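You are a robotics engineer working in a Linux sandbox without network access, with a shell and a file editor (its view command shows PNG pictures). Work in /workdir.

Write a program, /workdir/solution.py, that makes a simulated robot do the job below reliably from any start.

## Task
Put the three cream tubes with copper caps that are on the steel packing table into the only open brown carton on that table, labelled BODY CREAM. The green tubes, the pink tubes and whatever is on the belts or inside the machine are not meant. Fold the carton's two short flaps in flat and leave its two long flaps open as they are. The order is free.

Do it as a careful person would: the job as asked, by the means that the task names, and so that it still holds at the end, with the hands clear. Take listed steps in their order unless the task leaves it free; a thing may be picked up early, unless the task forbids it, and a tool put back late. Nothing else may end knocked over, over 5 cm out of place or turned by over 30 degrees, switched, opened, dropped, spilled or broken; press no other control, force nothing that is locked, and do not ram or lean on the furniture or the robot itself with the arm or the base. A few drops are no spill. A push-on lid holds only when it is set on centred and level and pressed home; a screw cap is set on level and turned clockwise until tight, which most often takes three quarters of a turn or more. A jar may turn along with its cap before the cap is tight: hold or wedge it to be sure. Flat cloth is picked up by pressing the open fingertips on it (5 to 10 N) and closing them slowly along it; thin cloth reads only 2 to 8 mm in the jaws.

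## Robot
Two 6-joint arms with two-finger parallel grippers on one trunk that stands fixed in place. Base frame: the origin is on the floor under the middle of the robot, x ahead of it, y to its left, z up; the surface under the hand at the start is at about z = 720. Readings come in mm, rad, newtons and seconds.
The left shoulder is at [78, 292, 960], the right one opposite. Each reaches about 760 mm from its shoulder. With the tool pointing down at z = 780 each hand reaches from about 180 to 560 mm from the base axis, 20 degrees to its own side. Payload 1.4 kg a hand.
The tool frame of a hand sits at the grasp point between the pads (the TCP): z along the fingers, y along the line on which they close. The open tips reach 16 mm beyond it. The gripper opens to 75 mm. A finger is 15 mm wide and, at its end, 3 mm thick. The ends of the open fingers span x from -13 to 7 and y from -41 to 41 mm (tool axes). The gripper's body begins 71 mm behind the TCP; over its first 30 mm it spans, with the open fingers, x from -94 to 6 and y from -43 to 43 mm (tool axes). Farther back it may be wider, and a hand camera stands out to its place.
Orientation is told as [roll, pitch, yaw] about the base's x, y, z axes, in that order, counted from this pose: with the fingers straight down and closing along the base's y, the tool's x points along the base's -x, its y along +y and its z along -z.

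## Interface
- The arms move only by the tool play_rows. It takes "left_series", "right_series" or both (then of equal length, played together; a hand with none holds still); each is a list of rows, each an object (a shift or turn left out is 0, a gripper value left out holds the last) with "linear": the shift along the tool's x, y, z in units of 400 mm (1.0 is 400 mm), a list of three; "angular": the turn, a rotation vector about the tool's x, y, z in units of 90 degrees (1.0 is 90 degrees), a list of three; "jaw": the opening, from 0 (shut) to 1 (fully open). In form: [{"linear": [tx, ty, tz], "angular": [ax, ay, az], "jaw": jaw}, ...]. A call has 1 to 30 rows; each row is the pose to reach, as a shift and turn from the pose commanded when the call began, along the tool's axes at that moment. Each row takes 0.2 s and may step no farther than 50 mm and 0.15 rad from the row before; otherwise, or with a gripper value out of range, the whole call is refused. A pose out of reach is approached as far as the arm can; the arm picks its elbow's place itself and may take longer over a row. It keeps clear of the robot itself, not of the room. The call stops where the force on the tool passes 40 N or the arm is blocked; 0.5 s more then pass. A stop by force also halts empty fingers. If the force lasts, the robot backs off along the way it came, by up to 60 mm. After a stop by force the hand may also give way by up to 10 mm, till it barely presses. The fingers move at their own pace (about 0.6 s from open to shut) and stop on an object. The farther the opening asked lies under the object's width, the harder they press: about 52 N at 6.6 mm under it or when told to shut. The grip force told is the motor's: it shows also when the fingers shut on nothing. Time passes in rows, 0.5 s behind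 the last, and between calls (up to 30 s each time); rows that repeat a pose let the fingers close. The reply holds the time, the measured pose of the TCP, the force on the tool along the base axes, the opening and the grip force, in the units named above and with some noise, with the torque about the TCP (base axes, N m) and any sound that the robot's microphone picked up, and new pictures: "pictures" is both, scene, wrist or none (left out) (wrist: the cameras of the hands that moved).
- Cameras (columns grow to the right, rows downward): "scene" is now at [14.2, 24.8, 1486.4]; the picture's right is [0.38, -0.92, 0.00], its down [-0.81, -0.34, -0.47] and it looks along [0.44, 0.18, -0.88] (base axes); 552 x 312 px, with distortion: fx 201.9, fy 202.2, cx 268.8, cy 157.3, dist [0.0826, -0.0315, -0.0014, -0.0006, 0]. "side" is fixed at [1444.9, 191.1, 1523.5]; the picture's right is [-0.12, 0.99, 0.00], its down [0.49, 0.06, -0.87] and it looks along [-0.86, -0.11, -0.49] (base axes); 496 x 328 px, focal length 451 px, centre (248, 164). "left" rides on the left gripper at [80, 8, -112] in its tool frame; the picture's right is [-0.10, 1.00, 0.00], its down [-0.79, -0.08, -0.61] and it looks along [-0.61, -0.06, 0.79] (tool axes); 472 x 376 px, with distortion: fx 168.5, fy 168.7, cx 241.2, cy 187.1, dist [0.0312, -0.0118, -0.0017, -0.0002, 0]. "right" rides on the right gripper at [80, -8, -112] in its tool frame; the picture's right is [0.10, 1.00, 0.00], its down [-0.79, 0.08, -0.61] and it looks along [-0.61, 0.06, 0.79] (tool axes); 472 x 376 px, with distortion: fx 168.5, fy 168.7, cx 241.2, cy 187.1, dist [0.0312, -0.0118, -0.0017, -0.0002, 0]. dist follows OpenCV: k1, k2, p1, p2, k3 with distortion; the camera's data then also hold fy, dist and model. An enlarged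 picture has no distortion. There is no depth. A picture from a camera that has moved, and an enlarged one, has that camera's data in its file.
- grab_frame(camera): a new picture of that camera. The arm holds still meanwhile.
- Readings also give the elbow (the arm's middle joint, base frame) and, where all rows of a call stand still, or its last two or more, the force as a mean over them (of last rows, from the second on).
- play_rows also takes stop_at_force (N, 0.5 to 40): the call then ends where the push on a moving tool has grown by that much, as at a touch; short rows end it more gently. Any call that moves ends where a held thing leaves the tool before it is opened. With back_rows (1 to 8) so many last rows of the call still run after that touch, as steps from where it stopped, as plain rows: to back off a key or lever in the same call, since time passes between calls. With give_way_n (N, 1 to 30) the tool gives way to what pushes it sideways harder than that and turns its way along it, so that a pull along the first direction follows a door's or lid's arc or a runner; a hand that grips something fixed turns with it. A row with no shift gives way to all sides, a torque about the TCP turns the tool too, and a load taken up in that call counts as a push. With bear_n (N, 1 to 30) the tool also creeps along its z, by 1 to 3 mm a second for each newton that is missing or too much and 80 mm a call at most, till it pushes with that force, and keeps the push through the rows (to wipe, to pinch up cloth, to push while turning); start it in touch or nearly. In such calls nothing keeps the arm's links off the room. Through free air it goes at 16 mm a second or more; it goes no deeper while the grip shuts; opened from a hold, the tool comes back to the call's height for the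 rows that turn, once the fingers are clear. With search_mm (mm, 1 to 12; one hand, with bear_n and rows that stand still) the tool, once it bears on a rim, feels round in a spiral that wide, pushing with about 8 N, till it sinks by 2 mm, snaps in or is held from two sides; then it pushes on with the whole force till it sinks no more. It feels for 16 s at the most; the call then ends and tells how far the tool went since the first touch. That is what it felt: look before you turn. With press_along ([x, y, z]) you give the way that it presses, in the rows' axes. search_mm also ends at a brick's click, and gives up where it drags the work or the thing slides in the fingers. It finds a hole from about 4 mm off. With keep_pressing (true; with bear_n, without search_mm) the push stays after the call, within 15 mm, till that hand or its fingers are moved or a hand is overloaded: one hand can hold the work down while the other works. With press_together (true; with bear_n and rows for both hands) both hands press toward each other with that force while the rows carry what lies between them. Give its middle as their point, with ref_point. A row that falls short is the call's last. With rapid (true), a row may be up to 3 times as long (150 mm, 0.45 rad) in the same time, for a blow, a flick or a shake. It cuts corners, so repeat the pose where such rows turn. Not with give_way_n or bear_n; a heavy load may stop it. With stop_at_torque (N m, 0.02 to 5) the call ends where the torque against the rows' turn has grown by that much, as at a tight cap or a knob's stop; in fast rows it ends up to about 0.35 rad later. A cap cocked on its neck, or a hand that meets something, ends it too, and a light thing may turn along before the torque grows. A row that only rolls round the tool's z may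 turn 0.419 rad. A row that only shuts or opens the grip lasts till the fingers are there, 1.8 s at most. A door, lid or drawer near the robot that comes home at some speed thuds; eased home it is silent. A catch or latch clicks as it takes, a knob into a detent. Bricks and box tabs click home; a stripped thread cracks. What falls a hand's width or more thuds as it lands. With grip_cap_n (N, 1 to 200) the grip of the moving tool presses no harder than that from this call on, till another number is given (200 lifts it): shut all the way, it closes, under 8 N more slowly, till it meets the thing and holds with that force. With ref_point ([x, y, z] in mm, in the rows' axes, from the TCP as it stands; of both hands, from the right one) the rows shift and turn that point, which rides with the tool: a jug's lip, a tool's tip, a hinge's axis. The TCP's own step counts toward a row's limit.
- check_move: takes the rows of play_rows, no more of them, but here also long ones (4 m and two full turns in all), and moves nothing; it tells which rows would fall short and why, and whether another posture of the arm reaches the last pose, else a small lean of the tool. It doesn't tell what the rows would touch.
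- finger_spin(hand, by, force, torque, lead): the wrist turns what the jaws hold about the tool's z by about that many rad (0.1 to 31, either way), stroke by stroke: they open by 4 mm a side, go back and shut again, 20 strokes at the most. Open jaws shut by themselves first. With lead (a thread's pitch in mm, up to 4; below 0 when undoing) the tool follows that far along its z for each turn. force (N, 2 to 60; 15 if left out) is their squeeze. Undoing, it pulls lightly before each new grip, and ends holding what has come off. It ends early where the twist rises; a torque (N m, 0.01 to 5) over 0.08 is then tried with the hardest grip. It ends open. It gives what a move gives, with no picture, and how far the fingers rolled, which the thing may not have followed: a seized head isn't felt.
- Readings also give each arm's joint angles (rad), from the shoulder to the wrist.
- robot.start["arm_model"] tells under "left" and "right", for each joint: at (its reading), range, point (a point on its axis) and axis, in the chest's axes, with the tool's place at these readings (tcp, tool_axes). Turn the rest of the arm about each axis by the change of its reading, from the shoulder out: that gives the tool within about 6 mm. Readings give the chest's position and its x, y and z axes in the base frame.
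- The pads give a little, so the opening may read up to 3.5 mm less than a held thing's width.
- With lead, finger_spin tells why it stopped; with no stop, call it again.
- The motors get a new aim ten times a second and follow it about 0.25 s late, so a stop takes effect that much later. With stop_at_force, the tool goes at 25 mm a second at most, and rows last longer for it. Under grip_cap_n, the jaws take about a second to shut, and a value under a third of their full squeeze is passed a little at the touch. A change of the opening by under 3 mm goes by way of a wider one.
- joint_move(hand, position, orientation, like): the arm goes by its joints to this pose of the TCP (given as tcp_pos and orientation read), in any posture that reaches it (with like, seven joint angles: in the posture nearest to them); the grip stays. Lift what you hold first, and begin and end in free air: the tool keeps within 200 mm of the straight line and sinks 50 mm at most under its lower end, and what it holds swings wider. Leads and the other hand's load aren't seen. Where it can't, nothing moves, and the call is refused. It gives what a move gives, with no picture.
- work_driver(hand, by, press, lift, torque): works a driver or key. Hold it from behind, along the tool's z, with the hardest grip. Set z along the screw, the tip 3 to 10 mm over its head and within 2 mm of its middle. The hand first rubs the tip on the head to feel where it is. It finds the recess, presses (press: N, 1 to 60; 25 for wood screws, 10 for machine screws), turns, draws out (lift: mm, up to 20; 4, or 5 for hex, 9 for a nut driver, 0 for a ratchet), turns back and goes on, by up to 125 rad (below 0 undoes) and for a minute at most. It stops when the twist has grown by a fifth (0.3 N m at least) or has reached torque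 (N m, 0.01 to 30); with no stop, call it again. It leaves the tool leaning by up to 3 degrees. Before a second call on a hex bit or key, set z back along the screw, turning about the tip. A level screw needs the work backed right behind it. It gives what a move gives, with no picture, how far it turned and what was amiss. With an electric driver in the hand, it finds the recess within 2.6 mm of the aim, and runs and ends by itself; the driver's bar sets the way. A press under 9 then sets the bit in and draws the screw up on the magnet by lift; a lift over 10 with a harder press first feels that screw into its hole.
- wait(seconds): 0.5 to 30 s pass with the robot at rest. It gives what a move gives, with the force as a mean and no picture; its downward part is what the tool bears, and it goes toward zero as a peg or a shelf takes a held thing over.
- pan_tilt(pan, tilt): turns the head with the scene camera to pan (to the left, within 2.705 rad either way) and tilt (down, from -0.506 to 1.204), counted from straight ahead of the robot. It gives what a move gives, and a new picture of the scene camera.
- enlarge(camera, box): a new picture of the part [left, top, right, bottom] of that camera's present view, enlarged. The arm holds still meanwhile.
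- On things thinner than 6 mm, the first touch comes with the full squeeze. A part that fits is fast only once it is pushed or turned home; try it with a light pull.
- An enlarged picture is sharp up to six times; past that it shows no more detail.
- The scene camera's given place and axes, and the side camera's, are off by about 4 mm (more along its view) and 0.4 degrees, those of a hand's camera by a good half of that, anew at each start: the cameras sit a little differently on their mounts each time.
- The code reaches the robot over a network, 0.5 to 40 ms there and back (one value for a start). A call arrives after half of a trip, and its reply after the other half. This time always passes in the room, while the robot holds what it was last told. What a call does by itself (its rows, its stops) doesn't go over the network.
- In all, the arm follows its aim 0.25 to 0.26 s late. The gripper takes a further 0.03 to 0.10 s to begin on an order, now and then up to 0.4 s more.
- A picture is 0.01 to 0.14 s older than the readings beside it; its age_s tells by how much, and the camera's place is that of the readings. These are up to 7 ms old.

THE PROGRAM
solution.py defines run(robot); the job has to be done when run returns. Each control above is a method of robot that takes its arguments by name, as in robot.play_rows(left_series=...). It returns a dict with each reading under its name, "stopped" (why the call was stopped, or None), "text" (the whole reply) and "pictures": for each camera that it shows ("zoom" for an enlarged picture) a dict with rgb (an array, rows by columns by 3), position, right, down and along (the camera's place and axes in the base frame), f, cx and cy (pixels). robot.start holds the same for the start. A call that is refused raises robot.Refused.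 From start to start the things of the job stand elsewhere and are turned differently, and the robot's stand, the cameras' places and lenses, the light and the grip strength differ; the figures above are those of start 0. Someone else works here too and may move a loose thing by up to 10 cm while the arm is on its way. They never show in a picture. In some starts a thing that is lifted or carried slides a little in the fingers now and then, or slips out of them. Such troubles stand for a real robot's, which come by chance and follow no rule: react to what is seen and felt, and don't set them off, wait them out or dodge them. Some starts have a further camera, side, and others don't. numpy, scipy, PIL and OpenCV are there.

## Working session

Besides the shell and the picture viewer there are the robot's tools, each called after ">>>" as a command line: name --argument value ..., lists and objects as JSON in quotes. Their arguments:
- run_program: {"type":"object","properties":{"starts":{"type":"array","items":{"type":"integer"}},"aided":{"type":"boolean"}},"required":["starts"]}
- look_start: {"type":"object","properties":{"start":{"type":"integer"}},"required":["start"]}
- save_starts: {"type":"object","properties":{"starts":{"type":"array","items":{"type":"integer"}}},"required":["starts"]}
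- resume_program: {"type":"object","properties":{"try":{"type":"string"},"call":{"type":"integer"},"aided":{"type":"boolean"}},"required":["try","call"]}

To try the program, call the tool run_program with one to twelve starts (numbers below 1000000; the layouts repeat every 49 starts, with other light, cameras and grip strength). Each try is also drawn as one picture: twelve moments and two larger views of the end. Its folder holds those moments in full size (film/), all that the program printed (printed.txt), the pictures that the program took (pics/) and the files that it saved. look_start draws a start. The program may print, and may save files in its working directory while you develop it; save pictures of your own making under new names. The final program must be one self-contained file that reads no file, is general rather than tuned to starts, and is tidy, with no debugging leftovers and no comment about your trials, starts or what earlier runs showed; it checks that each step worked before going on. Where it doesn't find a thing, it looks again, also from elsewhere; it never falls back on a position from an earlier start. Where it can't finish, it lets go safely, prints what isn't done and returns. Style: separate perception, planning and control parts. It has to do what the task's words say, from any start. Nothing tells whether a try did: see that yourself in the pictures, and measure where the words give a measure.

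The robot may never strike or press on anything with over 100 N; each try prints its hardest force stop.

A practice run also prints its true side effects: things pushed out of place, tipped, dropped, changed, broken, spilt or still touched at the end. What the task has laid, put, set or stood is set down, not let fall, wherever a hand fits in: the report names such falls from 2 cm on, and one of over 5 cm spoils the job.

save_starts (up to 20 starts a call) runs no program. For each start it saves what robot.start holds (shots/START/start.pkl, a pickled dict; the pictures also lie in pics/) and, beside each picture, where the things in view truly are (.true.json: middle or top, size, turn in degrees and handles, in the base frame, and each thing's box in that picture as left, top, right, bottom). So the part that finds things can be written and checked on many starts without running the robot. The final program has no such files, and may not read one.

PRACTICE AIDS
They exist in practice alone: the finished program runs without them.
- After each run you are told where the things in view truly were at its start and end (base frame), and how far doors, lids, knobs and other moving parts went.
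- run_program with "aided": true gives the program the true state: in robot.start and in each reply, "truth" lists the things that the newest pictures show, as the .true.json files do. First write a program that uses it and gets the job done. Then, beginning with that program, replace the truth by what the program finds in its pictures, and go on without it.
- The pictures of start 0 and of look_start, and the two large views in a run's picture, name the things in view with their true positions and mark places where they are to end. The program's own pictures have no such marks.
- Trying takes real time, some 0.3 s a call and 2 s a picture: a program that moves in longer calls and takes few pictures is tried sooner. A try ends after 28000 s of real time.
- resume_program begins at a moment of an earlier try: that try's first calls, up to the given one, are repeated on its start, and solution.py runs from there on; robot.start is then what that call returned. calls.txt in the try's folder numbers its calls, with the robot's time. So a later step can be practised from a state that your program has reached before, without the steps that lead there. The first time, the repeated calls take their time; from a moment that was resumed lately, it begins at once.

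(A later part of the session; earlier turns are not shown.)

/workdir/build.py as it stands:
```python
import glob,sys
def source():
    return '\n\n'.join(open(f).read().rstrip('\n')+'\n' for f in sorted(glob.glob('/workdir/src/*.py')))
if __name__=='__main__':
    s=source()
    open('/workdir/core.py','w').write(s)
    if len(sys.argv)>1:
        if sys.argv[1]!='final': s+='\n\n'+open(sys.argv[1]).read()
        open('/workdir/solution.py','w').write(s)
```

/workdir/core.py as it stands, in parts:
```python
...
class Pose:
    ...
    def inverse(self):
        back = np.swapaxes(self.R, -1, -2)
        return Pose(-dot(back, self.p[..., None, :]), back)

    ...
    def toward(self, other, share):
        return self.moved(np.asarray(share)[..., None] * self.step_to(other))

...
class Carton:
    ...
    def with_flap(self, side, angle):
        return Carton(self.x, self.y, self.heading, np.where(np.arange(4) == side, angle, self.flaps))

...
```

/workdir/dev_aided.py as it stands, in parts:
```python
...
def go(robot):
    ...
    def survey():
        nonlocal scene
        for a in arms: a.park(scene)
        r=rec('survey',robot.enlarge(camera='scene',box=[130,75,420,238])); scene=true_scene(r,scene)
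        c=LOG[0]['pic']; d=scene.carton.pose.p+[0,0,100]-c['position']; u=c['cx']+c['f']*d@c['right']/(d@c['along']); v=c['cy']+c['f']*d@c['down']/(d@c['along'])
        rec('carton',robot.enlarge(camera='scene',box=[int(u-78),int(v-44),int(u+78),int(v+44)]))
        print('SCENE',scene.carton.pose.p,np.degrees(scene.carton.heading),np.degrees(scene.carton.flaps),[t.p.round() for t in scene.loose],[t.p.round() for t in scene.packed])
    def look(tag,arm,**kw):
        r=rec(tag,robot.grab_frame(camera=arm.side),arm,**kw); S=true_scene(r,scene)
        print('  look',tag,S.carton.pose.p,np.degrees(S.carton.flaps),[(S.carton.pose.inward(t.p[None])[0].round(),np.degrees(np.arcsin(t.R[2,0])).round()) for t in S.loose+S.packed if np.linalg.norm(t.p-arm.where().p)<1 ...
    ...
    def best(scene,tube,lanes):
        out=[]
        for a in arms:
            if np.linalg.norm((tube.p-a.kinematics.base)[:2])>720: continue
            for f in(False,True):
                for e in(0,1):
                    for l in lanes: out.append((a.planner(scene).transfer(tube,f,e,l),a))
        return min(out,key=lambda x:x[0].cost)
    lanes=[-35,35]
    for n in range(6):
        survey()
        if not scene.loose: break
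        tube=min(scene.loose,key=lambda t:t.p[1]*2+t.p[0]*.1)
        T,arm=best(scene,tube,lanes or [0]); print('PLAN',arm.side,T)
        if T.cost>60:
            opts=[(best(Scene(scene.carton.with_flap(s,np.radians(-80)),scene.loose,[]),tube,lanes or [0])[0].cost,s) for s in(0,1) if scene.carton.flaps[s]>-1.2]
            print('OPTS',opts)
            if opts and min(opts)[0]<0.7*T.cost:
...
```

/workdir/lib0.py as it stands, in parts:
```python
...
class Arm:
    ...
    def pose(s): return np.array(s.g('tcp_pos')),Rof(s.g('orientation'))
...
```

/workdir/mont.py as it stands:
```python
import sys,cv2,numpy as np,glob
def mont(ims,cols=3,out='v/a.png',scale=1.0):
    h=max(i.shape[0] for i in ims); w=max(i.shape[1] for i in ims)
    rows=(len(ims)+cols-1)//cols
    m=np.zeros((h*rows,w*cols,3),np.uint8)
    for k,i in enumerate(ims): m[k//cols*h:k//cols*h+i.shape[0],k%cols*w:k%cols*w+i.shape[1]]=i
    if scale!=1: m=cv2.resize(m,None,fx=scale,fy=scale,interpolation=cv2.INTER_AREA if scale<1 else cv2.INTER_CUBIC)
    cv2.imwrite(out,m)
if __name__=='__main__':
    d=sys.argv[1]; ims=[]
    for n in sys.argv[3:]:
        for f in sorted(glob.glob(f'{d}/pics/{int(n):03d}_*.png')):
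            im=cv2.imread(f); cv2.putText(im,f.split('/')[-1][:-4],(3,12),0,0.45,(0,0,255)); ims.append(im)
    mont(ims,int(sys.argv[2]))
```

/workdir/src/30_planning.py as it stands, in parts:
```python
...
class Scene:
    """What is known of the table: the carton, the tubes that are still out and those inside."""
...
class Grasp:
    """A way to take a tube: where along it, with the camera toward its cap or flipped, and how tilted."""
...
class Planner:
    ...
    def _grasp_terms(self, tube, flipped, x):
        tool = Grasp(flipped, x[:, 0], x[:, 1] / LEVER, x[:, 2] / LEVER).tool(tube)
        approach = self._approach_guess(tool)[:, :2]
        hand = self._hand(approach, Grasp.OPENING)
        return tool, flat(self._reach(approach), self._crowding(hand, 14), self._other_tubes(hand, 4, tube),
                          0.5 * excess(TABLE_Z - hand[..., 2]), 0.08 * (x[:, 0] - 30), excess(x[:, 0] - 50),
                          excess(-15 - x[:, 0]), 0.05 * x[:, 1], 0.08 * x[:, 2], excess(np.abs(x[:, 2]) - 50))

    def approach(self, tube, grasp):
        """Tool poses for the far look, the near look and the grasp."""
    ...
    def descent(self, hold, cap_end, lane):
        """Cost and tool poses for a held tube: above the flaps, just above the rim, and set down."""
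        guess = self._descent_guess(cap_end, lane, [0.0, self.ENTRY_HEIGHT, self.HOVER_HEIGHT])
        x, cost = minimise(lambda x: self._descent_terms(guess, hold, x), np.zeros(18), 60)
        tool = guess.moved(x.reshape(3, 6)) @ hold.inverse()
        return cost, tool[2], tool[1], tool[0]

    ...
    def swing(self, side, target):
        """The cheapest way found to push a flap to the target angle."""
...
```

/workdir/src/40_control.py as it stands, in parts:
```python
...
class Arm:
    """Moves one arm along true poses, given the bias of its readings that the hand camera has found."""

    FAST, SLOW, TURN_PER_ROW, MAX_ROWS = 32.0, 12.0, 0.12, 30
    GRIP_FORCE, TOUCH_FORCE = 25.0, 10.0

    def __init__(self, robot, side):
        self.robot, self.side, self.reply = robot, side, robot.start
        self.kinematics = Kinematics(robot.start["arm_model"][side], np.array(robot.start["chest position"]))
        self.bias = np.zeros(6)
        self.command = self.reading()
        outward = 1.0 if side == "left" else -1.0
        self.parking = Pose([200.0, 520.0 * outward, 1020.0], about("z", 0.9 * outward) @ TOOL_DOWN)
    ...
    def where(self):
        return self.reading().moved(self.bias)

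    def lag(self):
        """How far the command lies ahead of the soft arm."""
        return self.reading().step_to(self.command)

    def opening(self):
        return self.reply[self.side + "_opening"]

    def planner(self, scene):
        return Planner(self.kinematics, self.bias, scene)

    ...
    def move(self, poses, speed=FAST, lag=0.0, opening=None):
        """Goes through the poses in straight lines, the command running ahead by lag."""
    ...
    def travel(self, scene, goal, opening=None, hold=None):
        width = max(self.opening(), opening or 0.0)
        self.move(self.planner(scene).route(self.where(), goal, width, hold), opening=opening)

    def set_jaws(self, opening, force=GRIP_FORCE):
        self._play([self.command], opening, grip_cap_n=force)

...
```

View /workdir/v/a.png

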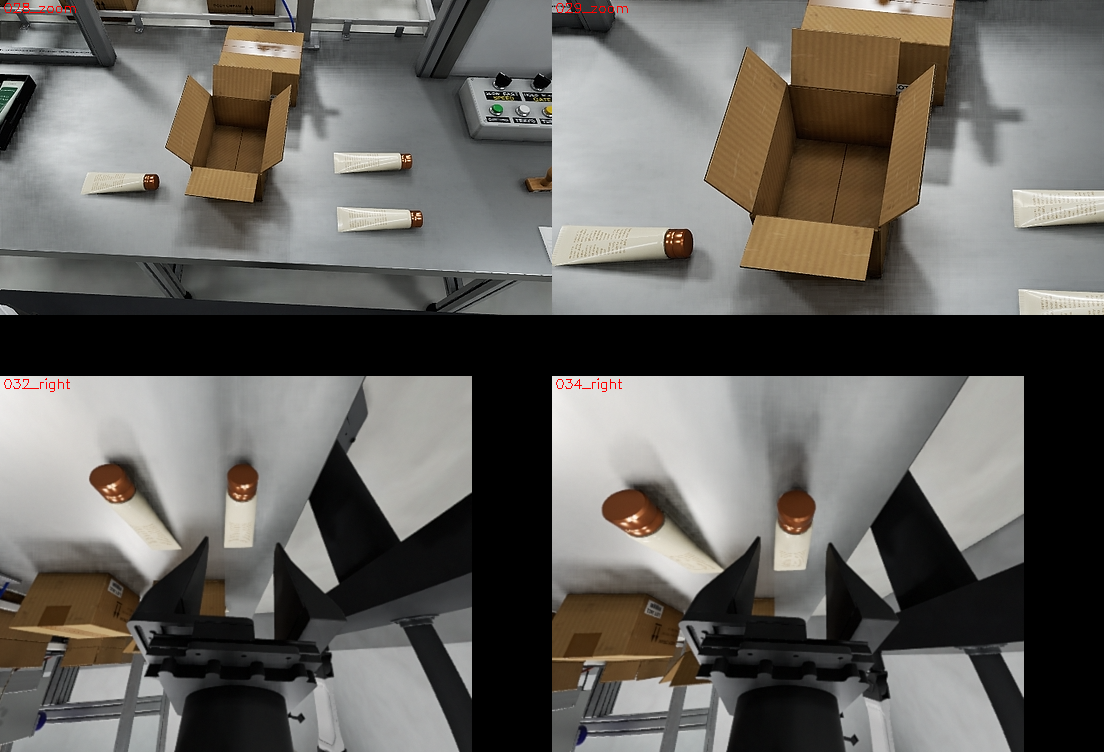

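View /workdir/runs/009_start0/film.png

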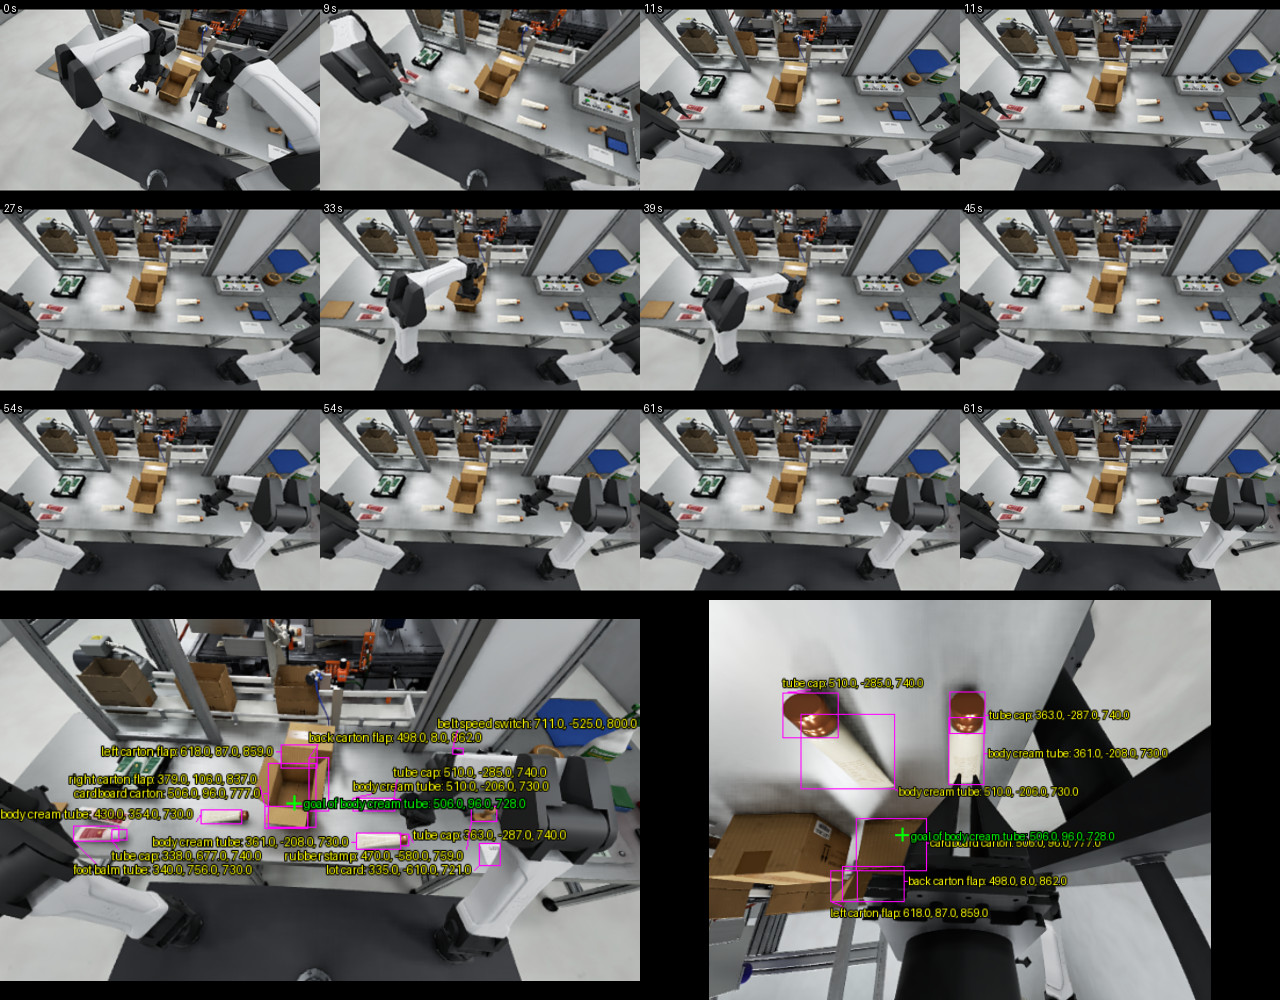

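```bash
cd /workdir; cat runs/009_start0/calls.txt | cut -c1-200 | tail -12
cat > dev_x1.py <<'E'
def run(robot):
    r=robot.wait(seconds=0.5)
    print(r['text'])
    def go(dz,jaw=None,n=1,**o):
        rows=[{'linear':[0,0,dz*(i+1)/n/400],**({'jaw':jaw} if jaw is not None else {})} for i in range(n)]
        r=robot.play_rows(right_series=rows,pictures='wrist',**o)
        print(r['right_tcp_pos'],r['right_opening'],r['right_grip_force'],r['right_wrist_force'],r['stopped'],[(t['name'],t['centre']) for t in r['truth'] if ('tube' in t['name']) and t['centre'][0]<400 and t['centre'][1]<0])
    go(0)
    for k in range(6): go(-15,n=2)
E
python3 build.py dev_x1.py
```

```text
20 38.5 s grab_frame
21 44.6 s play_rows
22 45.3 s joint_move
23 45.3 s enlarge
24 45.3 s enlarge
25 54.5 s play_rows
26 54.5 s grab_frame
27 56.0 s play_rows
28 56.0 s grab_frame
29 57.4 s play_rows
30 58.9 s play_rows
31 61.0 s play_rows
```

>>> resume_program --try "009_start0" --call 30 --aided true

```text
start 0: the program ran to its end; ended at 67 s after 8 calls; force stops 0; side effects: none; picture: runs/010_start0/film.png
truly, at the start (base frame, mm): body cream tube middle [430.0, 354.0, 730.0], turned 0.0 degrees; cardboard carton middle [506.0, 96.0, 777.0], turned 175.0 degrees; body cream tube middle [370.0, -207.0, 730.0], turned 0.0 degrees; body cream tube middle [510.0, -206.0, 730.0], turned 0.0 degrees; left carton flap middle [618.0, 87.0, 859.0], turned to -35.0 degrees (shut 90.0, open 0.0); right carton flap middle [394.0, 105.0, 859.0], turned to -35.0 degrees (shut 90.0, open 0.0); front carton flap middle [513.0, 184.0, 862.0], turned to -35.0 degrees (shut 90.0, open 0.0); back carton flap middle [499.0, 7.0, 862.0], turned to -35.0 degrees (shut 90.0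, open 0.0); tube cap middle [430.0, 275.0, 740.0], turned 0.0 degrees; tube cap middle [370.0, -286.0, 740.0], turned 0.0 degrees; tube cap middle [510.0, -285.0, 740.0], turned 0.0 degrees
truly, at the end (base frame, mm): body cream tube middle [430.0, 354.0, 730.0], turned 0.0 degrees; cardboard carton middle [506.0, 96.0, 777.0], turned 175.0 degrees; body cream tube middle [364.0, -207.0, 730.0], turned 0.0 degrees; body cream tube middle [510.0, -206.0, 730.0], turned 0.0 degrees; left carton flap middle [618.0, 87.0, 859.0], turned to -35.0 degrees (shut 90.0, open 0.0); right carton flap middle [380.0, 106.0, 837.0], turned to -80.7 degrees (shut 90.0, open 0.0); tube cap middle [365.0, -286.0, 740.0], turned 0.0 degrees; tube cap middle [510.0, -285.0, 740.0], turned 0.0 degrees; rubber stamp middle [470.0, -580.0, 759.0], turned -85.0 degrees; lot card middle [335.0, -610.0, 721.0], turned -90.0 degrees; carton belt button middle [630.0, -495.0, 791.0], slid to -0.0 (shut 0.0, open 4.0); back carton flap middle [499.0, 8.0, 862.0], turned to -35.0 degrees (shut 90.0, open 0.0); tube cap middle [338.0, 677.0, 740.0], turned 178.0 degrees; tray belt button middle [630.0, -555.0, 791.0], slid to -0.0 (shut 0.0, open 4.0); foot balm tube middle [340.0, 756.0, 730.0], turned 178.0 degrees; belt speed switch middle [711.0, -525.0, 800.0], turned to -40.0 degrees (shut -40.0, open 40.0)
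truly, parts that move: left carton flap turns from 90 (shut) to 0 (open) degrees: -35 at the start, -35 to -35 on the way, -35 at the end; right carton flap turns from 90 (shut) to 0 (open) degrees: -35 at the start, -80.7 to -35 on the way, -80.7 at the end; front carton flap turns from 90 (shut) to 0 (open) degrees: -35 at the start, -35 to -35 on the way, -35 at the end; back carton flap turns from 90 (shut) to 0 (open) degrees: -35 at the start, -35 to -35 on the way, -35 at the end; carton belt button slides from 0 (shut) to 4 (open) mm: -0 at the start, -0 to -0 on the way, -0 at the end; tray belt button slides from 0 (shut) to 4 (open) mm: -0 at the start, -0 to -0 on the way, -0 at the end; belt speed switch turns from -40 (shut) to 40 (open) degrees: -40 at the start, -40 to -40 on the way, -40 at the end
clock: 60.0
left_tcp_pos: [199.8, 520.0, 1018.2]
left_orientation: [0.002, 0.005, 0.894]
left_wrist_force: [-1.4, -1.0, -1.1]
left_mean force: [-0.17, -0.96, -1.46]
left_wrist_torque: [0.06, -0.02, -0.06]
left_opening: 0.1
left_grip_force: 40.0
left_joint angles: [-0.988, 0.136, 0.0, 1.527, 1.482, 1.573, -0.094]
left_elbow: [89.4, 345.7, 1221.6]
right_tcp_pos: [370.1, -268.2, 739.8]
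right_orientation: [0.122, -0.386, 1.529]
right_wrist_force: [-1.1, -0.8, 1.3]
right_mean force: [-0.6, -0.32, 1.22]
right_wrist_torque: [-0.03, 0.01, 0.01]
right_opening: 38.9
right_grip_force: 24.3
right_joint angles: [0.03, 0.62, 0.0, 2.056, 0.567, 1.18, -1.543]
right_elbow: [233.4, -294.7, 1175.6]
chest position: [0.2, 0.1, 959.9]
chest axes: [[1.0, 0.0, 0.0], [0.0, 1.0, 0.0], [0.0, 0.0, 1.0]]
head pan, tilt: [0.049, 1.0]
[370.1, -268.2, 739.8] 38.9 25.0 [-0.4, 0.4, 1.2] None [('body cream tube', [370.0, -206.0, 730.0]), ('tube cap', [370.0, -286.0, 740.0])]
[363.2, -272.3, 744.8] 38.9 24.9 [0.4, -0.1, -5.6] None [('body cream tube', [363.0, -209.0, 735.0]), ('tube cap', [363.0, -288.0, 744.0])]
[367.4, -277.3, 761.2] 34.3 0.6 [-3.2, 0.5, -1.4] None [('body cream tube', [363.0, -211.0, 730.0]), ('tube cap', [365.0, -290.0, 740.0])]
[369.6, -282.1, 772.9] 5.3 0.1 [-3.1, 0.5, 1.3] stopped in row 2 (right hand): the held thing left the tool; the commanded pose is now the measured one [('body cream tube', [364.0, -207.0, 730.0]), ('tube cap', [365.0, -286.0, 740.0])]
[365.0, -286.3, 780.3] 0.0 19.1 [-0.3, 1.5, -4.3] None [('body cream tube', [364.0, -207.0, 730.0]), ('tube cap', [365.0, -286.0, 740.0])]
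[367.7, -290.9, 793.7] 0.0 19.3 [0.7, 0.1, -2.2] None [('body cream tube', [364.0, -207.0, 730.0]), ('tube cap', [365.0, -286.0, 740.0])]
[369.9, -296.6, 807.9] 0.0 19.1 [-1.3, 0.3, -1.8] None [('body cream tube', [364.0, -207.0, 730.0]), ('tube cap', [365.0, -286.0, 740.0])]
```

```bash
cd /workdir; ls runs/010_start0/pics | head -30; python3 - <<'E'
import glob,cv2
from mont import mont
fs=sorted(glob.glob('runs/010_start0/pics/*_right.png'))[-7:-3]
print(fs)
mont([cv2.imread(f)[40:280,120:360] for f in fs],4,scale=1.6)
E
```

```text
040_right.json
040_right.png
041_right.json
041_right.png
042_right.json
042_right.png
043_right.json
043_right.png
044_right.json
044_right.png
045_right.json
045_right.png
047_right.json
047_right.png
['runs/010_start0/pics/040_right.png', 'runs/010_start0/pics/041_right.png', 'runs/010_start0/pics/042_right.png', 'runs/010_start0/pics/043_right.png']
```

View /workdir/v/a.png

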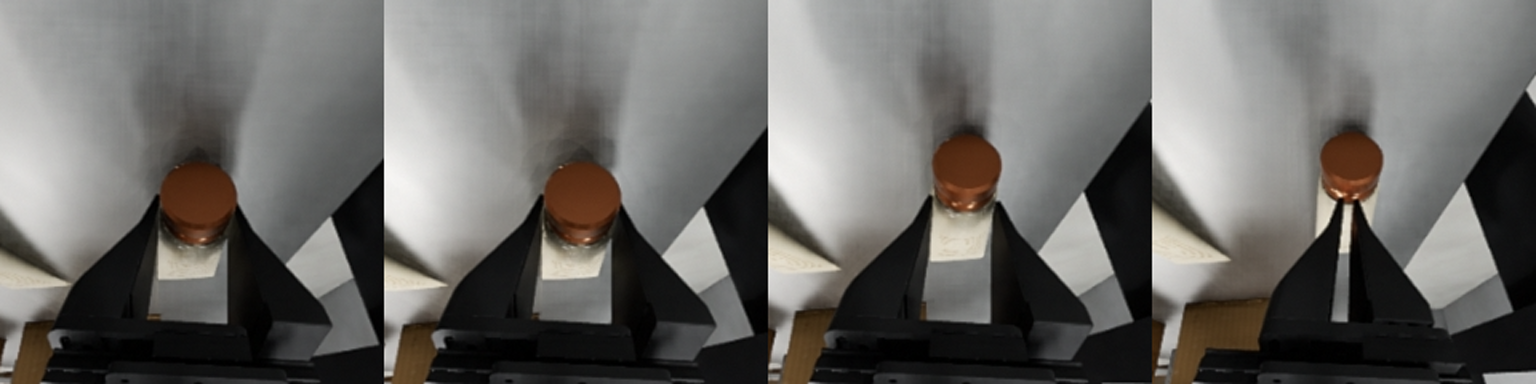

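```bash
cd /workdir; cat > dev_x1.py <<'E'
def run(robot):
    def go(d,jaw=None,n=1,pic=True,**o):
        rows=[{'linear':list(np.array(d)*(i+1)/n/400),**({'jaw':jaw} if jaw is not None else {})} for i in range(n)]
        r=robot.play_rows(right_series=rows,**({'pictures':'wrist'} if pic else {}),**o)
        print(r['right_tcp_pos'],r['right_opening'],r['right_grip_force'],r['right_wrist_force'],r['stopped'],[(t['name'],t['centre']) for t in r.get('truth',[]) if ('tube' in t['name']) and t['centre'][0]<400 and t['centre'][1]<0])
    go([0,0,0],0,grip_cap_n=200)
    for k in range(5): go([0,0,-12],n=2)
    for k in range(1): go([0,0,60],n=6,jaw=0.8)
    go([-20,0,10],n=3); go([0,0,0],0,grip_cap_n=25)
    for k in range(4): go([0,0,-15],n=2)
E
python3 build.py dev_x1.py
```

```text
(no output)
```

>>> resume_program --try "009_start0" --call 30 --aided true

```text
start 0: the program ran to its end; ended at 74 s after 13 calls; force stops 0; side effects: none; picture: runs/011_start0/film.png
truly, at the start (base frame, mm): body cream tube middle [430.0, 354.0, 730.0], turned 0.0 degrees; cardboard carton middle [506.0, 96.0, 777.0], turned 175.0 degrees; body cream tube middle [370.0, -207.0, 730.0], turned 0.0 degrees; body cream tube middle [510.0, -206.0, 730.0], turned 0.0 degrees; left carton flap middle [618.0, 87.0, 859.0], turned to -35.0 degrees (shut 90.0, open 0.0); right carton flap middle [394.0, 105.0, 859.0], turned to -35.0 degrees (shut 90.0, open 0.0); front carton flap middle [513.0, 184.0, 862.0], turned to -35.0 degrees (shut 90.0, open 0.0); back carton flap middle [499.0, 7.0, 862.0], turned to -35.0 degrees (shut 90.0, open 0.0); tube cap middle [430.0, 275.0, 740.0], turned 0.0 degrees; tube cap middle [370.0, -286.0, 740.0], turned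 0.0 degrees; tube cap middle [510.0, -285.0, 740.0], turned 0.0 degrees
truly, at the end (base frame, mm): body cream tube middle [430.0, 354.0, 730.0], turned 0.0 degrees; cardboard carton middle [506.0, 96.0, 777.0], turned 175.0 degrees; body cream tube middle [327.0, -210.0, 730.0], turned -25.0 degrees; body cream tube middle [510.0, -206.0, 730.0], turned 0.0 degrees; left carton flap middle [618.0, 87.0, 859.0], turned to -35.0 degrees (shut 90.0, open 0.0); right carton flap middle [380.0, 106.0, 837.0], turned to -80.7 degrees (shut 90.0, open 0.0); tube cap middle [294.0, -282.0, 740.0], turned -25.0 degrees; tube cap middle [510.0, -285.0, 740.0], turned 0.0 degrees; back carton flap middle [499.0, 8.0, 862.0], turned to -35.0 degrees (shut 90.0, open 0.0); rubber stamp middle [470.0, -580.0, 759.0], turned -85.0 degrees; carton belt button middle [630.0, -495.0, 791.0], slid to -0.0 (shut 0.0, open 4.0); tube cap middle [338.0, 677.0, 740.0], turned 178.0 degrees; lot card middle [335.0, -610.0, 721.0], turned -90.0 degrees; foot balm tube middle [340.0, 756.0, 730.0], turned 178.0 degrees; belt speed switch middle [711.0, -525.0, 800.0], turned to -40.0 degrees (shut -40.0, open 40.0); foot balm tube middle [410.0, 754.0, 730.0], turned -6.0 degrees
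truly, parts that move: left carton flap turns from 90 (shut) to 0 (open) degrees: -35 at the start, -35 to -35 on the way, -35 at the end; right carton flap turns from 90 (shut) to 0 (open) degrees: -35 at the start, -80.7 to -35 on the way, -80.7 at the end; front carton flap turns from 90 (shut) to 0 (open) degrees: -35 at the start, -35 to -35 on the way, -35 at the end; back carton flap turns from 90 (shut) to 0 (open) degrees: -35 at the start, -35 to -35 on the way, -35 at the end; carton belt button slides from 0 (shut) to 4 (open) mm: -0 at the start, -0 to -0 on the way, -0 at the end; belt speed switch turns from -40 (shut) to 40 (open) degrees: -40 at the start, -40 to -40 on the way, -40 at the end
[370.1, -268.3, 739.8] 38.2 50.8 [-1.2, -0.7, 1.4] None [('body cream tube', [370.0, -206.0, 730.0]), ('tube cap', [370.0, -286.0, 740.0])]
[363.7, -271.0, 741.8] 38.2 50.4 [0.3, 0.4, -3.4] None [('body cream tube', [363.0, -207.0, 732.0]), ('tube cap', [364.0, -287.0, 741.0])]
[365.4, -274.8, 752.6] 38.2 51.0 [0.4, 1.3, -2.6] None [('body cream tube', [365.0, -211.0, 743.0]), ('tube cap', [365.0, -290.0, 752.0])]
[366.2, -279.1, 763.7] 38.2 50.4 [0.1, 0.9, -3.8] None [('body cream tube', [366.0, -215.0, 754.0]), ('tube cap', [366.0, -295.0, 763.0])]
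[368.7, -283.6, 774.8] 38.2 51.2 [0.4, 0.2, -3.2] None [('body cream tube', [368.0, -220.0, 765.0]), ('tube cap', [369.0, -299.0, 774.0])]
[370.0, -288.1, 786.2] 38.2 50.3 [-3.7, 2.2, -2.0] None [('body cream tube', [370.0, -224.0, 777.0]), ('tube cap', [370.0, -303.0, 786.0])]
[372.1, -267.9, 741.2] 59.6 0.1 [-1.7, -0.3, 3.2] None [('body cream tube', [332.0, -218.0, 730.0]), ('tube cap', [297.0, -289.0, 740.0])]
[374.1, -246.3, 739.5] 59.6 0.1 [-0.6, -0.8, 2.1] None [('body cream tube', [327.0, -210.0, 730.0]), ('tube cap', [294.0, -282.0, 740.0])]
[369.9, -245.6, 737.5] 0.0 16.8 [-0.4, -1.2, 1.3] None [('body cream tube', [327.0, -210.0, 730.0]), ('tube cap', [294.0, -282.0, 740.0])]
[363.7, -249.6, 744.7] 0.0 17.5 [0.0, 0.8, -2.1] None [('body cream tube', [327.0, -210.0, 730.0]), ('tube cap', [294.0, -282.0, 740.0])]
[366.8, -255.1, 759.1] 0.0 17.4 [-3.1, 1.2, -1.1] None [('body cream tube', [327.0, -210.0, 730.0]), ('tube cap', [294.0, -282.0, 740.0])]
[369.1, -260.4, 773.0] 0.0 17.8 [-0.2, 0.7, -2.7] None [('body cream tube', [327.0, -210.0, 730.0]), ('tube cap', [294.0, -282.0, 740.0])]
[370.3, -265.7, 785.5] 0.0 17.7 [0.7, 0.2, -1.6] None [('body cream tube', [327.0, -210.0, 730.0]), ('tube cap', [294.0, -282.0, 740.0])]
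```

```bash
cd /workdir; sed -i 's/GRIP_FORCE, TOUCH_FORCE = 25.0, 10.0/GRIP_FORCE, TOUCH_FORCE = 48.0, 10.0/' src/40_control.py
sed -i 's/excess(x\[:, 0\] - 50),/excess(x[:, 0] - 42),/' src/30_planning.py
python3 - <<'E'
s=open('/workdir/dev_aided.py').read()
i=s.index("    for n in range(6):")
head,body=s[:i],s[i:]
new='''    def one():
        survey()
        if not scene.loose: return True
        tube=min(scene.loose,key=lambda t:t.p[1]*2+t.p[0]*.1)
        T,arm=best(scene,tube,lanes or [0]); print('PLAN',arm.side,T)
        if T.cost>60:
            opts=[(best(Scene(scene.carton.with_flap(s,np.radians(-80)),scene.loose,[]),tube,lanes or [0])[0].cost,s) for s in(0,1) if scene.carton.flaps[s]>-1.2]
            print('OPTS',opts)
            if opts and min(opts)[0]<0.7*T.cost:
                swing(min(opts)[1],np.radians(-80)); return
        far,near,grip=arm.planner(scene).approach(tube,T.grasp)
        arm.travel(scene,far,Grasp.OPENING); S=look('far',arm)
        if min([999]+[np.linalg.norm(t.p-tube.p) for t in S.loose])>8: print('MOVED'); return
        arm.move([near],Arm.SLOW); S=look('near',arm)
        if min([999]+[np.linalg.norm(t.p-tube.p) for t in S.loose])>8: print('MOVED2'); return
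        arm.move([grip],Arm.SLOW,lag=arm.lag()); arm.set_jaws(0); hold=arm.where().inverse()@tube; H=(hold.p,hold.R)
        look('gripped',arm,hold=H)
        arm.move([near,far],20); S=look('held',arm,hold=H)
        scene.loose=[t for t in scene.loose if t is not tube]
        cost,hover,entry,rest=arm.planner(scene).descent(hold,T.cap_end,T.lane); print('DESCENT',cost)
        arm.travel(scene,hover,hold=hold); S=look('hover',arm,hold=H)
        if np.linalg.norm(S.carton.pose.p-scene.carton.pose.p)>8:
            print('CARTON MOVED'); scene.carton=S.carton
            cost,hover,entry,rest=arm.planner(scene).descent(hold,T.cap_end,T.lane); print('DESCENT',cost)
            arm.travel(scene,hover,hold=hold); S=look('hover',arm,hold=H)
        arm.move([entry],Arm.SLOW); look('entry',arm,hold=H); lag=arm.lag()
        arm.move([entry.toward(rest,0.6)],Arm.SLOW,lag=lag)
        for k in(0.7,0.8,0.9,1.0):
            arm.move([entry.toward(rest,k)],Arm.SLOW,lag=lag)
            if arm.lag()[2]<lag[2]-8: break
        look('rest',arm,hold=H)
        arm.set_jaws(arm.opening()+11); look('released',arm,hold=H)
        arm.move([entry.toward(rest,k-0.1),entry,hover],Arm.SLOW); look('after',arm)
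        if T.lane in lanes: lanes.remove(T.lane)
    for n in range(8):
        try:
            if one(): break
        except Setback as e: print('SETBACK',e)
    for side in(0,1):
        try: swing(side,np.pi/2)
        except Setback as e: print('SETBACK',e)
        survey()
'''
open('/workdir/dev_aided.py','w').write(head+new)
E
python3 build.py dev_aided.py
```

```text
(no output)
```

>>> run_program --starts '[0,21]' --aided true

```text
start 0: the program ran to its end; ended at 258 s after 164 calls; force stops 0; side effects: none; picture: runs/012_start0/film.png
truly, at the start (base frame, mm): body cream tube middle [430.0, 354.0, 730.0], turned 0.0 degrees; cardboard carton middle [506.0, 96.0, 777.0], turned 175.0 degrees; body cream tube middle [370.0, -207.0, 730.0], turned 0.0 degrees; body cream tube middle [510.0, -206.0, 730.0], turned 0.0 degrees; left carton flap middle [618.0, 87.0, 859.0], turned to -35.0 degrees (shut 90.0, open 0.0); right carton flap middle [394.0, 105.0, 859.0], turned to -35.0 degrees (shut 90.0, open 0.0); front carton flap middle [513.0, 184.0, 862.0], turned to -35.0 degrees (shut 90.0, open 0.0); back carton flap middle [499.0, 7.0, 862.0], turned to -35.0 degrees (shut 90.0, open 0.0); tube cap middle [430.0, 275.0, 740.0], turned 0.0 degrees; tube cap middle [370.0, -286.0, 740.0], turned 0.0 degrees; tube cap middle [510.0, -285.0, 740.0], turned 0.0 degrees
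truly, at the end (base frame, mm): body cream tube middle [520.0, 98.0, 757.0], turned -88.0 degrees; cardboard carton middle [505.0, 95.0, 777.0], turned 176.0 degrees; body cream tube middle [516.0, 111.0, 736.0], turned -92.0 degrees; body cream tube middle [514.0, 63.0, 736.0], turned -99.0 degrees; left carton flap middle [565.0, 91.0, 831.0], turned to 90.8 degrees (shut 90.0, open 0.0); right carton flap middle [445.0, 100.0, 827.0], turned to 97.7 degrees (shut 90.0, open 0.0); lot card middle [335.0, -610.0, 721.0], turned -90.0 degrees; tube cap middle [338.0, 677.0, 740.0], turned 178.0 degrees; rubber stamp middle [470.0, -580.0, 759.0], turned -85.0 degrees; foot balm tube middle [340.0, 756.0, 730.0], turned 178.0 degrees; ink pad middle [460.0, -695.0, 728.0], turned -90.0 degrees; foot balm tube middle [410.0, 754.0, 730.0], turned -6.0 degrees
truly, parts that move: left carton flap turns from 90 (shut) to 0 (open) degrees: -35 at the start, -35 to 90.8 on the way, 90.8 at the end; right carton flap turns from 90 (shut) to 0 (open) degrees: -35 at the start, -81.3 to 97.8 on the way, 97.7 at the end; front carton flap turns from 90 (shut) to 0 (open) degrees: -35 at the start, -35 to -34.9 on the way, -34.9 at the end; back carton flap turns from 90 (shut) to 0 (open) degrees: -35 at the start, -35 to -34.9 on the way, -34.9 at the end; carton belt button slides from 0 (shut) to 4 (open) mm: -0 at the start, -0 to -0 on the way, -0 at the end; tray belt button slides from 0 (shut) to 4 (open) mm: -0 at the start, -0 to -0 on the way, -0 at the end; belt speed switch turns from -40 (shut) to 40 (open) degrees: -40 at the start, -40 to -40 on the way, -40 at the end; tube belt button slides from 0 (shut) to 4 (open) mm: -0 at the start, -0 to -0 on the way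, -0 at the end
0.9  0.7 -2.8 -0.6  0.3 -0.3] F=[-8.8, -11.8, -0.8] o=0.1  
  look flap [505.  95. 720.] [ 89.1 -34.9 -34.9 -34.9] [(array([-10.,  -4.,  39.]), np.float64(20.0))]
   right t=224.6 p=[457.3  97.6 850.5] lag=[ 0.6  1.1 -3.5 -0.9  0.6 -0.2] F=[-8.4, -11.3, -0.3] o=0.1  ['heard: thud']
  look flap [505.  95. 720.] [ 97.8 -34.9 -34.9 -34.9] [(array([-10.,  -4.,  39.]), np.float64(20.0)), (array([ -5., -17.,  17.]), np.float64(6.0)), (array([-5., 31., 17.]), np.float64(7.0))]
   right t=225.8 p=[456.4  95.6 877.3] lag=[ 0.6  2.4  2.4  0.5 -0.3  0. ] F=[-1.4, -2.3, -1.1] o=0.1  
  look flap [505.  95. 720.] [ 97.8 -34.9 -34.9 -34.9] []
   right t=233.4 p=[ 201.1 -524.2 1016. ] lag=[-1.1  4.2  4.   0.3 -1.2 -0.8] F=[1.0, -0.8, -0.2] o=0.1  
SCENE [505.  95. 720.] 176.0 [ 97.8 -34.9 -34.9 -34.9] [] [array([521.,  92., 758.]), array([517., 105., 737.]), array([514.,  57., 737.])]
SWING 1 left 92.89371588812544
   left t=239.0 p=[ 200.3  519.7 1018.9] lag=[-0.3  0.3  1.1  0.5 -0.2  0.1] F=[-0.7, -0.2, -1.2] o=0.0  
   left t=244.6 p=[640.9 123.6 925.9] lag=[-0.4 -2.4 -7.  -0.3  1.3 -0.6] F=[-13.5, 2.5, -1.3] o=0.0  
  look flap [505.  95. 720.] [ 97.8  -8.  -34.9 -34.9] []
   left t=245.9 p=[665.3 109.9 895.4] lag=[-1.5 -2.8 -5.8 -0.   1.2  0. ] F=[-10.2, 3.0, -1.7] o=0.0  
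  look flap [505.  95. 720.] [ 97.8  -8.  -34.9 -34.9] []
   left t=247.7 p=[618.  109.1 889.6] lag=[-0.5 -0.7  8.6  0.5 -1.3 -0.1] F=[11.6, -3.4, 0.2] o=0.0  
  look flap [505.  95. 720.] [ 97.7  -8.  -34.9 -34.9] []
   left t=250.7 p=[546.  112.4 860.4] lag=[-2.8 -0.1 -3.7  1.   1.3  0.2] F=[4.4, -0.8, 1.2] o=0.0  
  look flap [505.  95. 720.] [ 97.7  -8.  -34.9 -34.9] [(array([-9., -3., 39.]), np.float64(20.0)), (array([ -4., -17.,  17.]), np.float64(6.0))]
   left t=251.4 p=[541.  113.4 851.6] lag=[-1.3 -1.2 -4.4  0.7  0.8  0.5] F=[-5.1, 3.3, 0.6] o=0.0  ['heard: thud']
  look flap [505.  95. 720.] [ 97.7  -8.  -34.9 -34.9] [(array([-9., -3., 39.]), np.float64(20.0)), (array([ -4., -17.,  17.]), np.float64(6.0)), (array([-5., 31., 17.]), np.float64(7.0))]
   left t=252.6 p=[540.  113.9 871.7] lag=[ 2.5 -1.6  9.2 -0.8 -1.7  0.2] F=[5.6, -1.2, 0.5] o=0.0  
  look flap [505.  95. 720.] [ 97.7  -8.  -34.9 -34.9] [(array([-9., -3., 39.]), np.float64(20.0))]
   left t=257.6 p=[ 202.   520.9 1018.6] lag=[-2.  -0.9  1.4 -0.3 -0.  -0.4] F=[1.3, -0.8, -0.9] o=0.0  
SCENE [505.  95. 720.] 176.0 [ 97.7  90.8 -34.9 -34.9] [] [array([520.,  92., 758.]), array([516., 105., 737.]), array([514.,  57., 737.])]

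start 21: the program ran to its end; ended at 173 s after 119 calls; force stops 0; side effects: none; picture: runs/012_start21/film.png
truly, at the start (base frame, mm): body cream tube middle [430.0, 354.0, 730.0], turned 0.0 degrees; cardboard carton middle [450.0, 108.0, 777.0], turned 136.0 degrees; body cream tube middle [370.0, -206.0, 730.0], turned 0.0 degrees; body cream tube middle [510.0, -206.0, 730.0], turned 0.0 degrees; left carton flap middle [531.0, 30.0, 859.0], turned to -35.0 degrees (shut 90.0, open 0.0); right carton flap middle [369.0, 186.0, 859.0], turned to -35.0 degrees (shut 90.0, open 0.0); tube cap middle [370.0, -286.0, 740.0], turned 0.0 degrees; tube cap middle [510.0, -285.0, 740.0], turned 0.0 degrees; carton belt button middle [630.0, -495.0, 791.0], slid to -0.0 (shut 0.0, open 4.0); rubber stamp middle [470.0, -580.0, 759.0], turned -85.0 degrees; back carton flap middle [389.0, 44.0, 862.0], turned to -35.0 degrees (shut 90.0, open 0.0); tube cap middle [337.0, 677.0, 740.0], turned 178.0 degrees; lot card middle [335.0, -610.0, 721.0], turned -90.0 degrees; tray belt button middle [630.0, -555.0, 791.0], slid to -0.0 (shut 0.0, open 4.0); belt speed switch middle [711.0, -525.0, 800.0], turned to -40.0 degrees (shut -40.0, open 40.0); foot balm tube middle [340.0, 756.0, 730.0], turned 178.0 degrees
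truly, at the end (base frame, mm): body cream tube middle [454.0, 108.0, 760.0], turned 66.0 degrees; cardboard carton middle [450.0, 106.0, 777.0], turned 136.0 degrees; body cream tube middle [473.0, 112.0, 736.0], turned -135.0 degrees; body cream tube middle [428.0, 85.0, 736.0], turned 53.0 degrees; left carton flap middle [493.0, 64.0, 826.0], turned to 99.2 degrees (shut 90.0, open 0.0); right carton flap middle [406.0, 148.0, 837.0], turned to 81.2 degrees (shut 90.0, open 0.0); lot card middle [335.0, -610.0, 721.0], turned -90.0 degrees; tube cap middle [337.0, 677.0, 740.0], turned 178.0 degrees; foot balm tube middle [340.0, 756.0, 730.0], turned 178.0 degrees; rubber stamp middle [470.0, -580.0, 759.0], turned -85.0 degrees; ink pad middle [460.0, -695.0, 728.0], turned -90.0 degrees; foot balm tube middle [409.0, 754.0, 730.0], turned -6.0 degrees
truly, parts that move: left carton flap turns from 90 (shut) to 0 (open) degrees: -35 at the start, -35 to 99.2 on the way, 99.2 at the end; right carton flap turns from 90 (shut) to 0 (open) degrees: -35 at the start, -35 to 81.3 on the way, 81.2 at the end; carton belt button slides from 0 (shut) to 4 (open) mm: -0 at the start, -0 to -0 on the way, -0 at the end; back carton flap turns from 90 (shut) to 0 (open) degrees: -35 at the start, -35 to -34.9 on the way, -34.9 at the end; tray belt button slides from 0 (shut) to 4 (open) mm: -0 at the start, -0 to -0 on the way, -0 at the end; belt speed switch turns from -40 (shut) to 40 (open) degrees: -40 at the start, -40 to -40 on the way, -40 at the end; front carton flap turns from 90 (shut) to 0 (open) degrees: -35 at the start, -35 to -34.9 on the way, -34.9 at the end; front folder spindle knob turns from 0 (shut) to 180 (open) degrees: 0 at the start, 0 to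 0 on the way, 0 at the end
-35.  -35. ] []
   left t=137.9 p=[414.  137.7 856.6] lag=[ 2.1 -1.3 -2.2  0.3  0.2  0.3] F=[-3.3, 0.7, 0.7] o=0.0  
  look flap [450. 106. 720.] [ 73.4 -34.9 -35.  -35. ] [(array([-7., -6., 39.]), np.float64(-6.0))]
   left t=138.8 p=[417.2 135.2 849.8] lag=[ 1.5 -0.5 -2.7  0.4  0.3  0.2] F=[-6.3, 2.4, 0.3] o=0.0  
  look flap [450. 106. 720.] [ 81.3 -34.9 -34.9 -34.9] [(array([-7., -6., 39.]), np.float64(-6.0)), (array([ -6., -20.,  17.]), np.float64(6.0)), (array([-5., 30., 17.]), np.float64(7.0))]
   left t=139.9 p=[414.9 136.7 873.1] lag=[ 1.7 -0.7  6.2 -0.2 -1.3 -0.3] F=[-2.3, 0.3, -3.2] o=0.0  
  look flap [450. 106. 720.] [ 81.3 -34.9 -34.9 -34.9] [(array([-7., -6., 39.]), np.float64(-6.0))]
   left t=144.4 p=[ 199.4  517.5 1018.4] lag=[ 0.6  2.5  1.6  0.4 -0.1 -0.4] F=[-1.3, -3.0, -3.2] o=0.0  
SCENE [450. 106. 720.] 136.0 [ 81.3 -34.9 -34.9 -34.9] [] [array([454., 102., 761.]), array([473., 106., 737.]), array([428.,  79., 737.])]
SWING 1 right 4.812434843732613
   right t=150.7 p=[ 200.2 -520.3 1019.5] lag=[-0.2  0.3  0.5 -0.3  0.   0.1] F=[-0.5, 0.3, 0.6] o=0.1  
   right t=156.7 p=[547.2 -24.  918.5] lag=[-0.7  0.7 -4.1  0.5  1.4 -0.5] F=[-14.4, -5.7, -3.3] o=0.1  
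  look flap [450. 106. 720.] [ 81.3 -34.9 -34.9 -34.9] []
   right t=158.0 p=[553.5 -10.9 882.5] lag=[ 0.5  2.5 -4.5  0.4  0.1 -0.4] F=[-9.5, -3.6, -0.9] o=0.1  
  look flap [450. 106. 720.] [ 81.3 -34.9 -34.9 -34.9] []
   right t=159.9 p=[520.5  21.6 887.6] lag=[ 1.3  1.7  8.   0.3 -1.2 -0.2] F=[-8.4, -3.9, -2.4] o=0.1  
  look flap [450. 106. 720.] [ 81.3 -11.9 -34.9 -34.9] []
   right t=163.2 p=[479.2  68.9 862. ] lag=[-2.3  0.3 -7.1 -0.8  0.9  0. ] F=[4.5, 3.5, 2.5] o=0.1  
  look flap [450. 106. 720.] [ 81.3  82.2 -34.9 -34.9] [(array([-7., -2., 39.]), np.float64(-11.0))]
   right t=164.4 p=[477.4  69.1 849.2] lag=[-3.1  1.  -6.9 -1.   0.9 -0.2] F=[-11.3, -8.1, -0.8] o=0.1  ['heard: thud']
  look flap [450. 106. 720.] [ 81.2  99.2 -34.9 -34.9] [(array([-7., -2., 39.]), np.float64(-11.0)), (array([ -6., -20.,  17.]), np.float64(6.0)), (array([-5., 30., 17.]), np.float64(7.0))]
   right t=165.8 p=[478.5  69.  885.5] lag=[-1.9  0.8 -6.2 -1.1  0.9 -0.2] F=[-6.9, -5.4, -0.6] o=0.1  
  look flap [450. 106. 720.] [ 81.2  99.2 -34.9 -34.9] []
   right t=172.1 p=[ 202.3 -522.4 1018.3] lag=[-2.3  2.4  1.7  0.  -0.2 -0.1] F=[-0.7, -0.1, -0.2] o=0.1  
SCENE [450. 106. 720.] 136.0 [ 81.2  99.2 -34.9 -34.9] [] [array([454., 102., 761.]), array([473., 106., 737.]), array([428.,  79., 737.])]
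```

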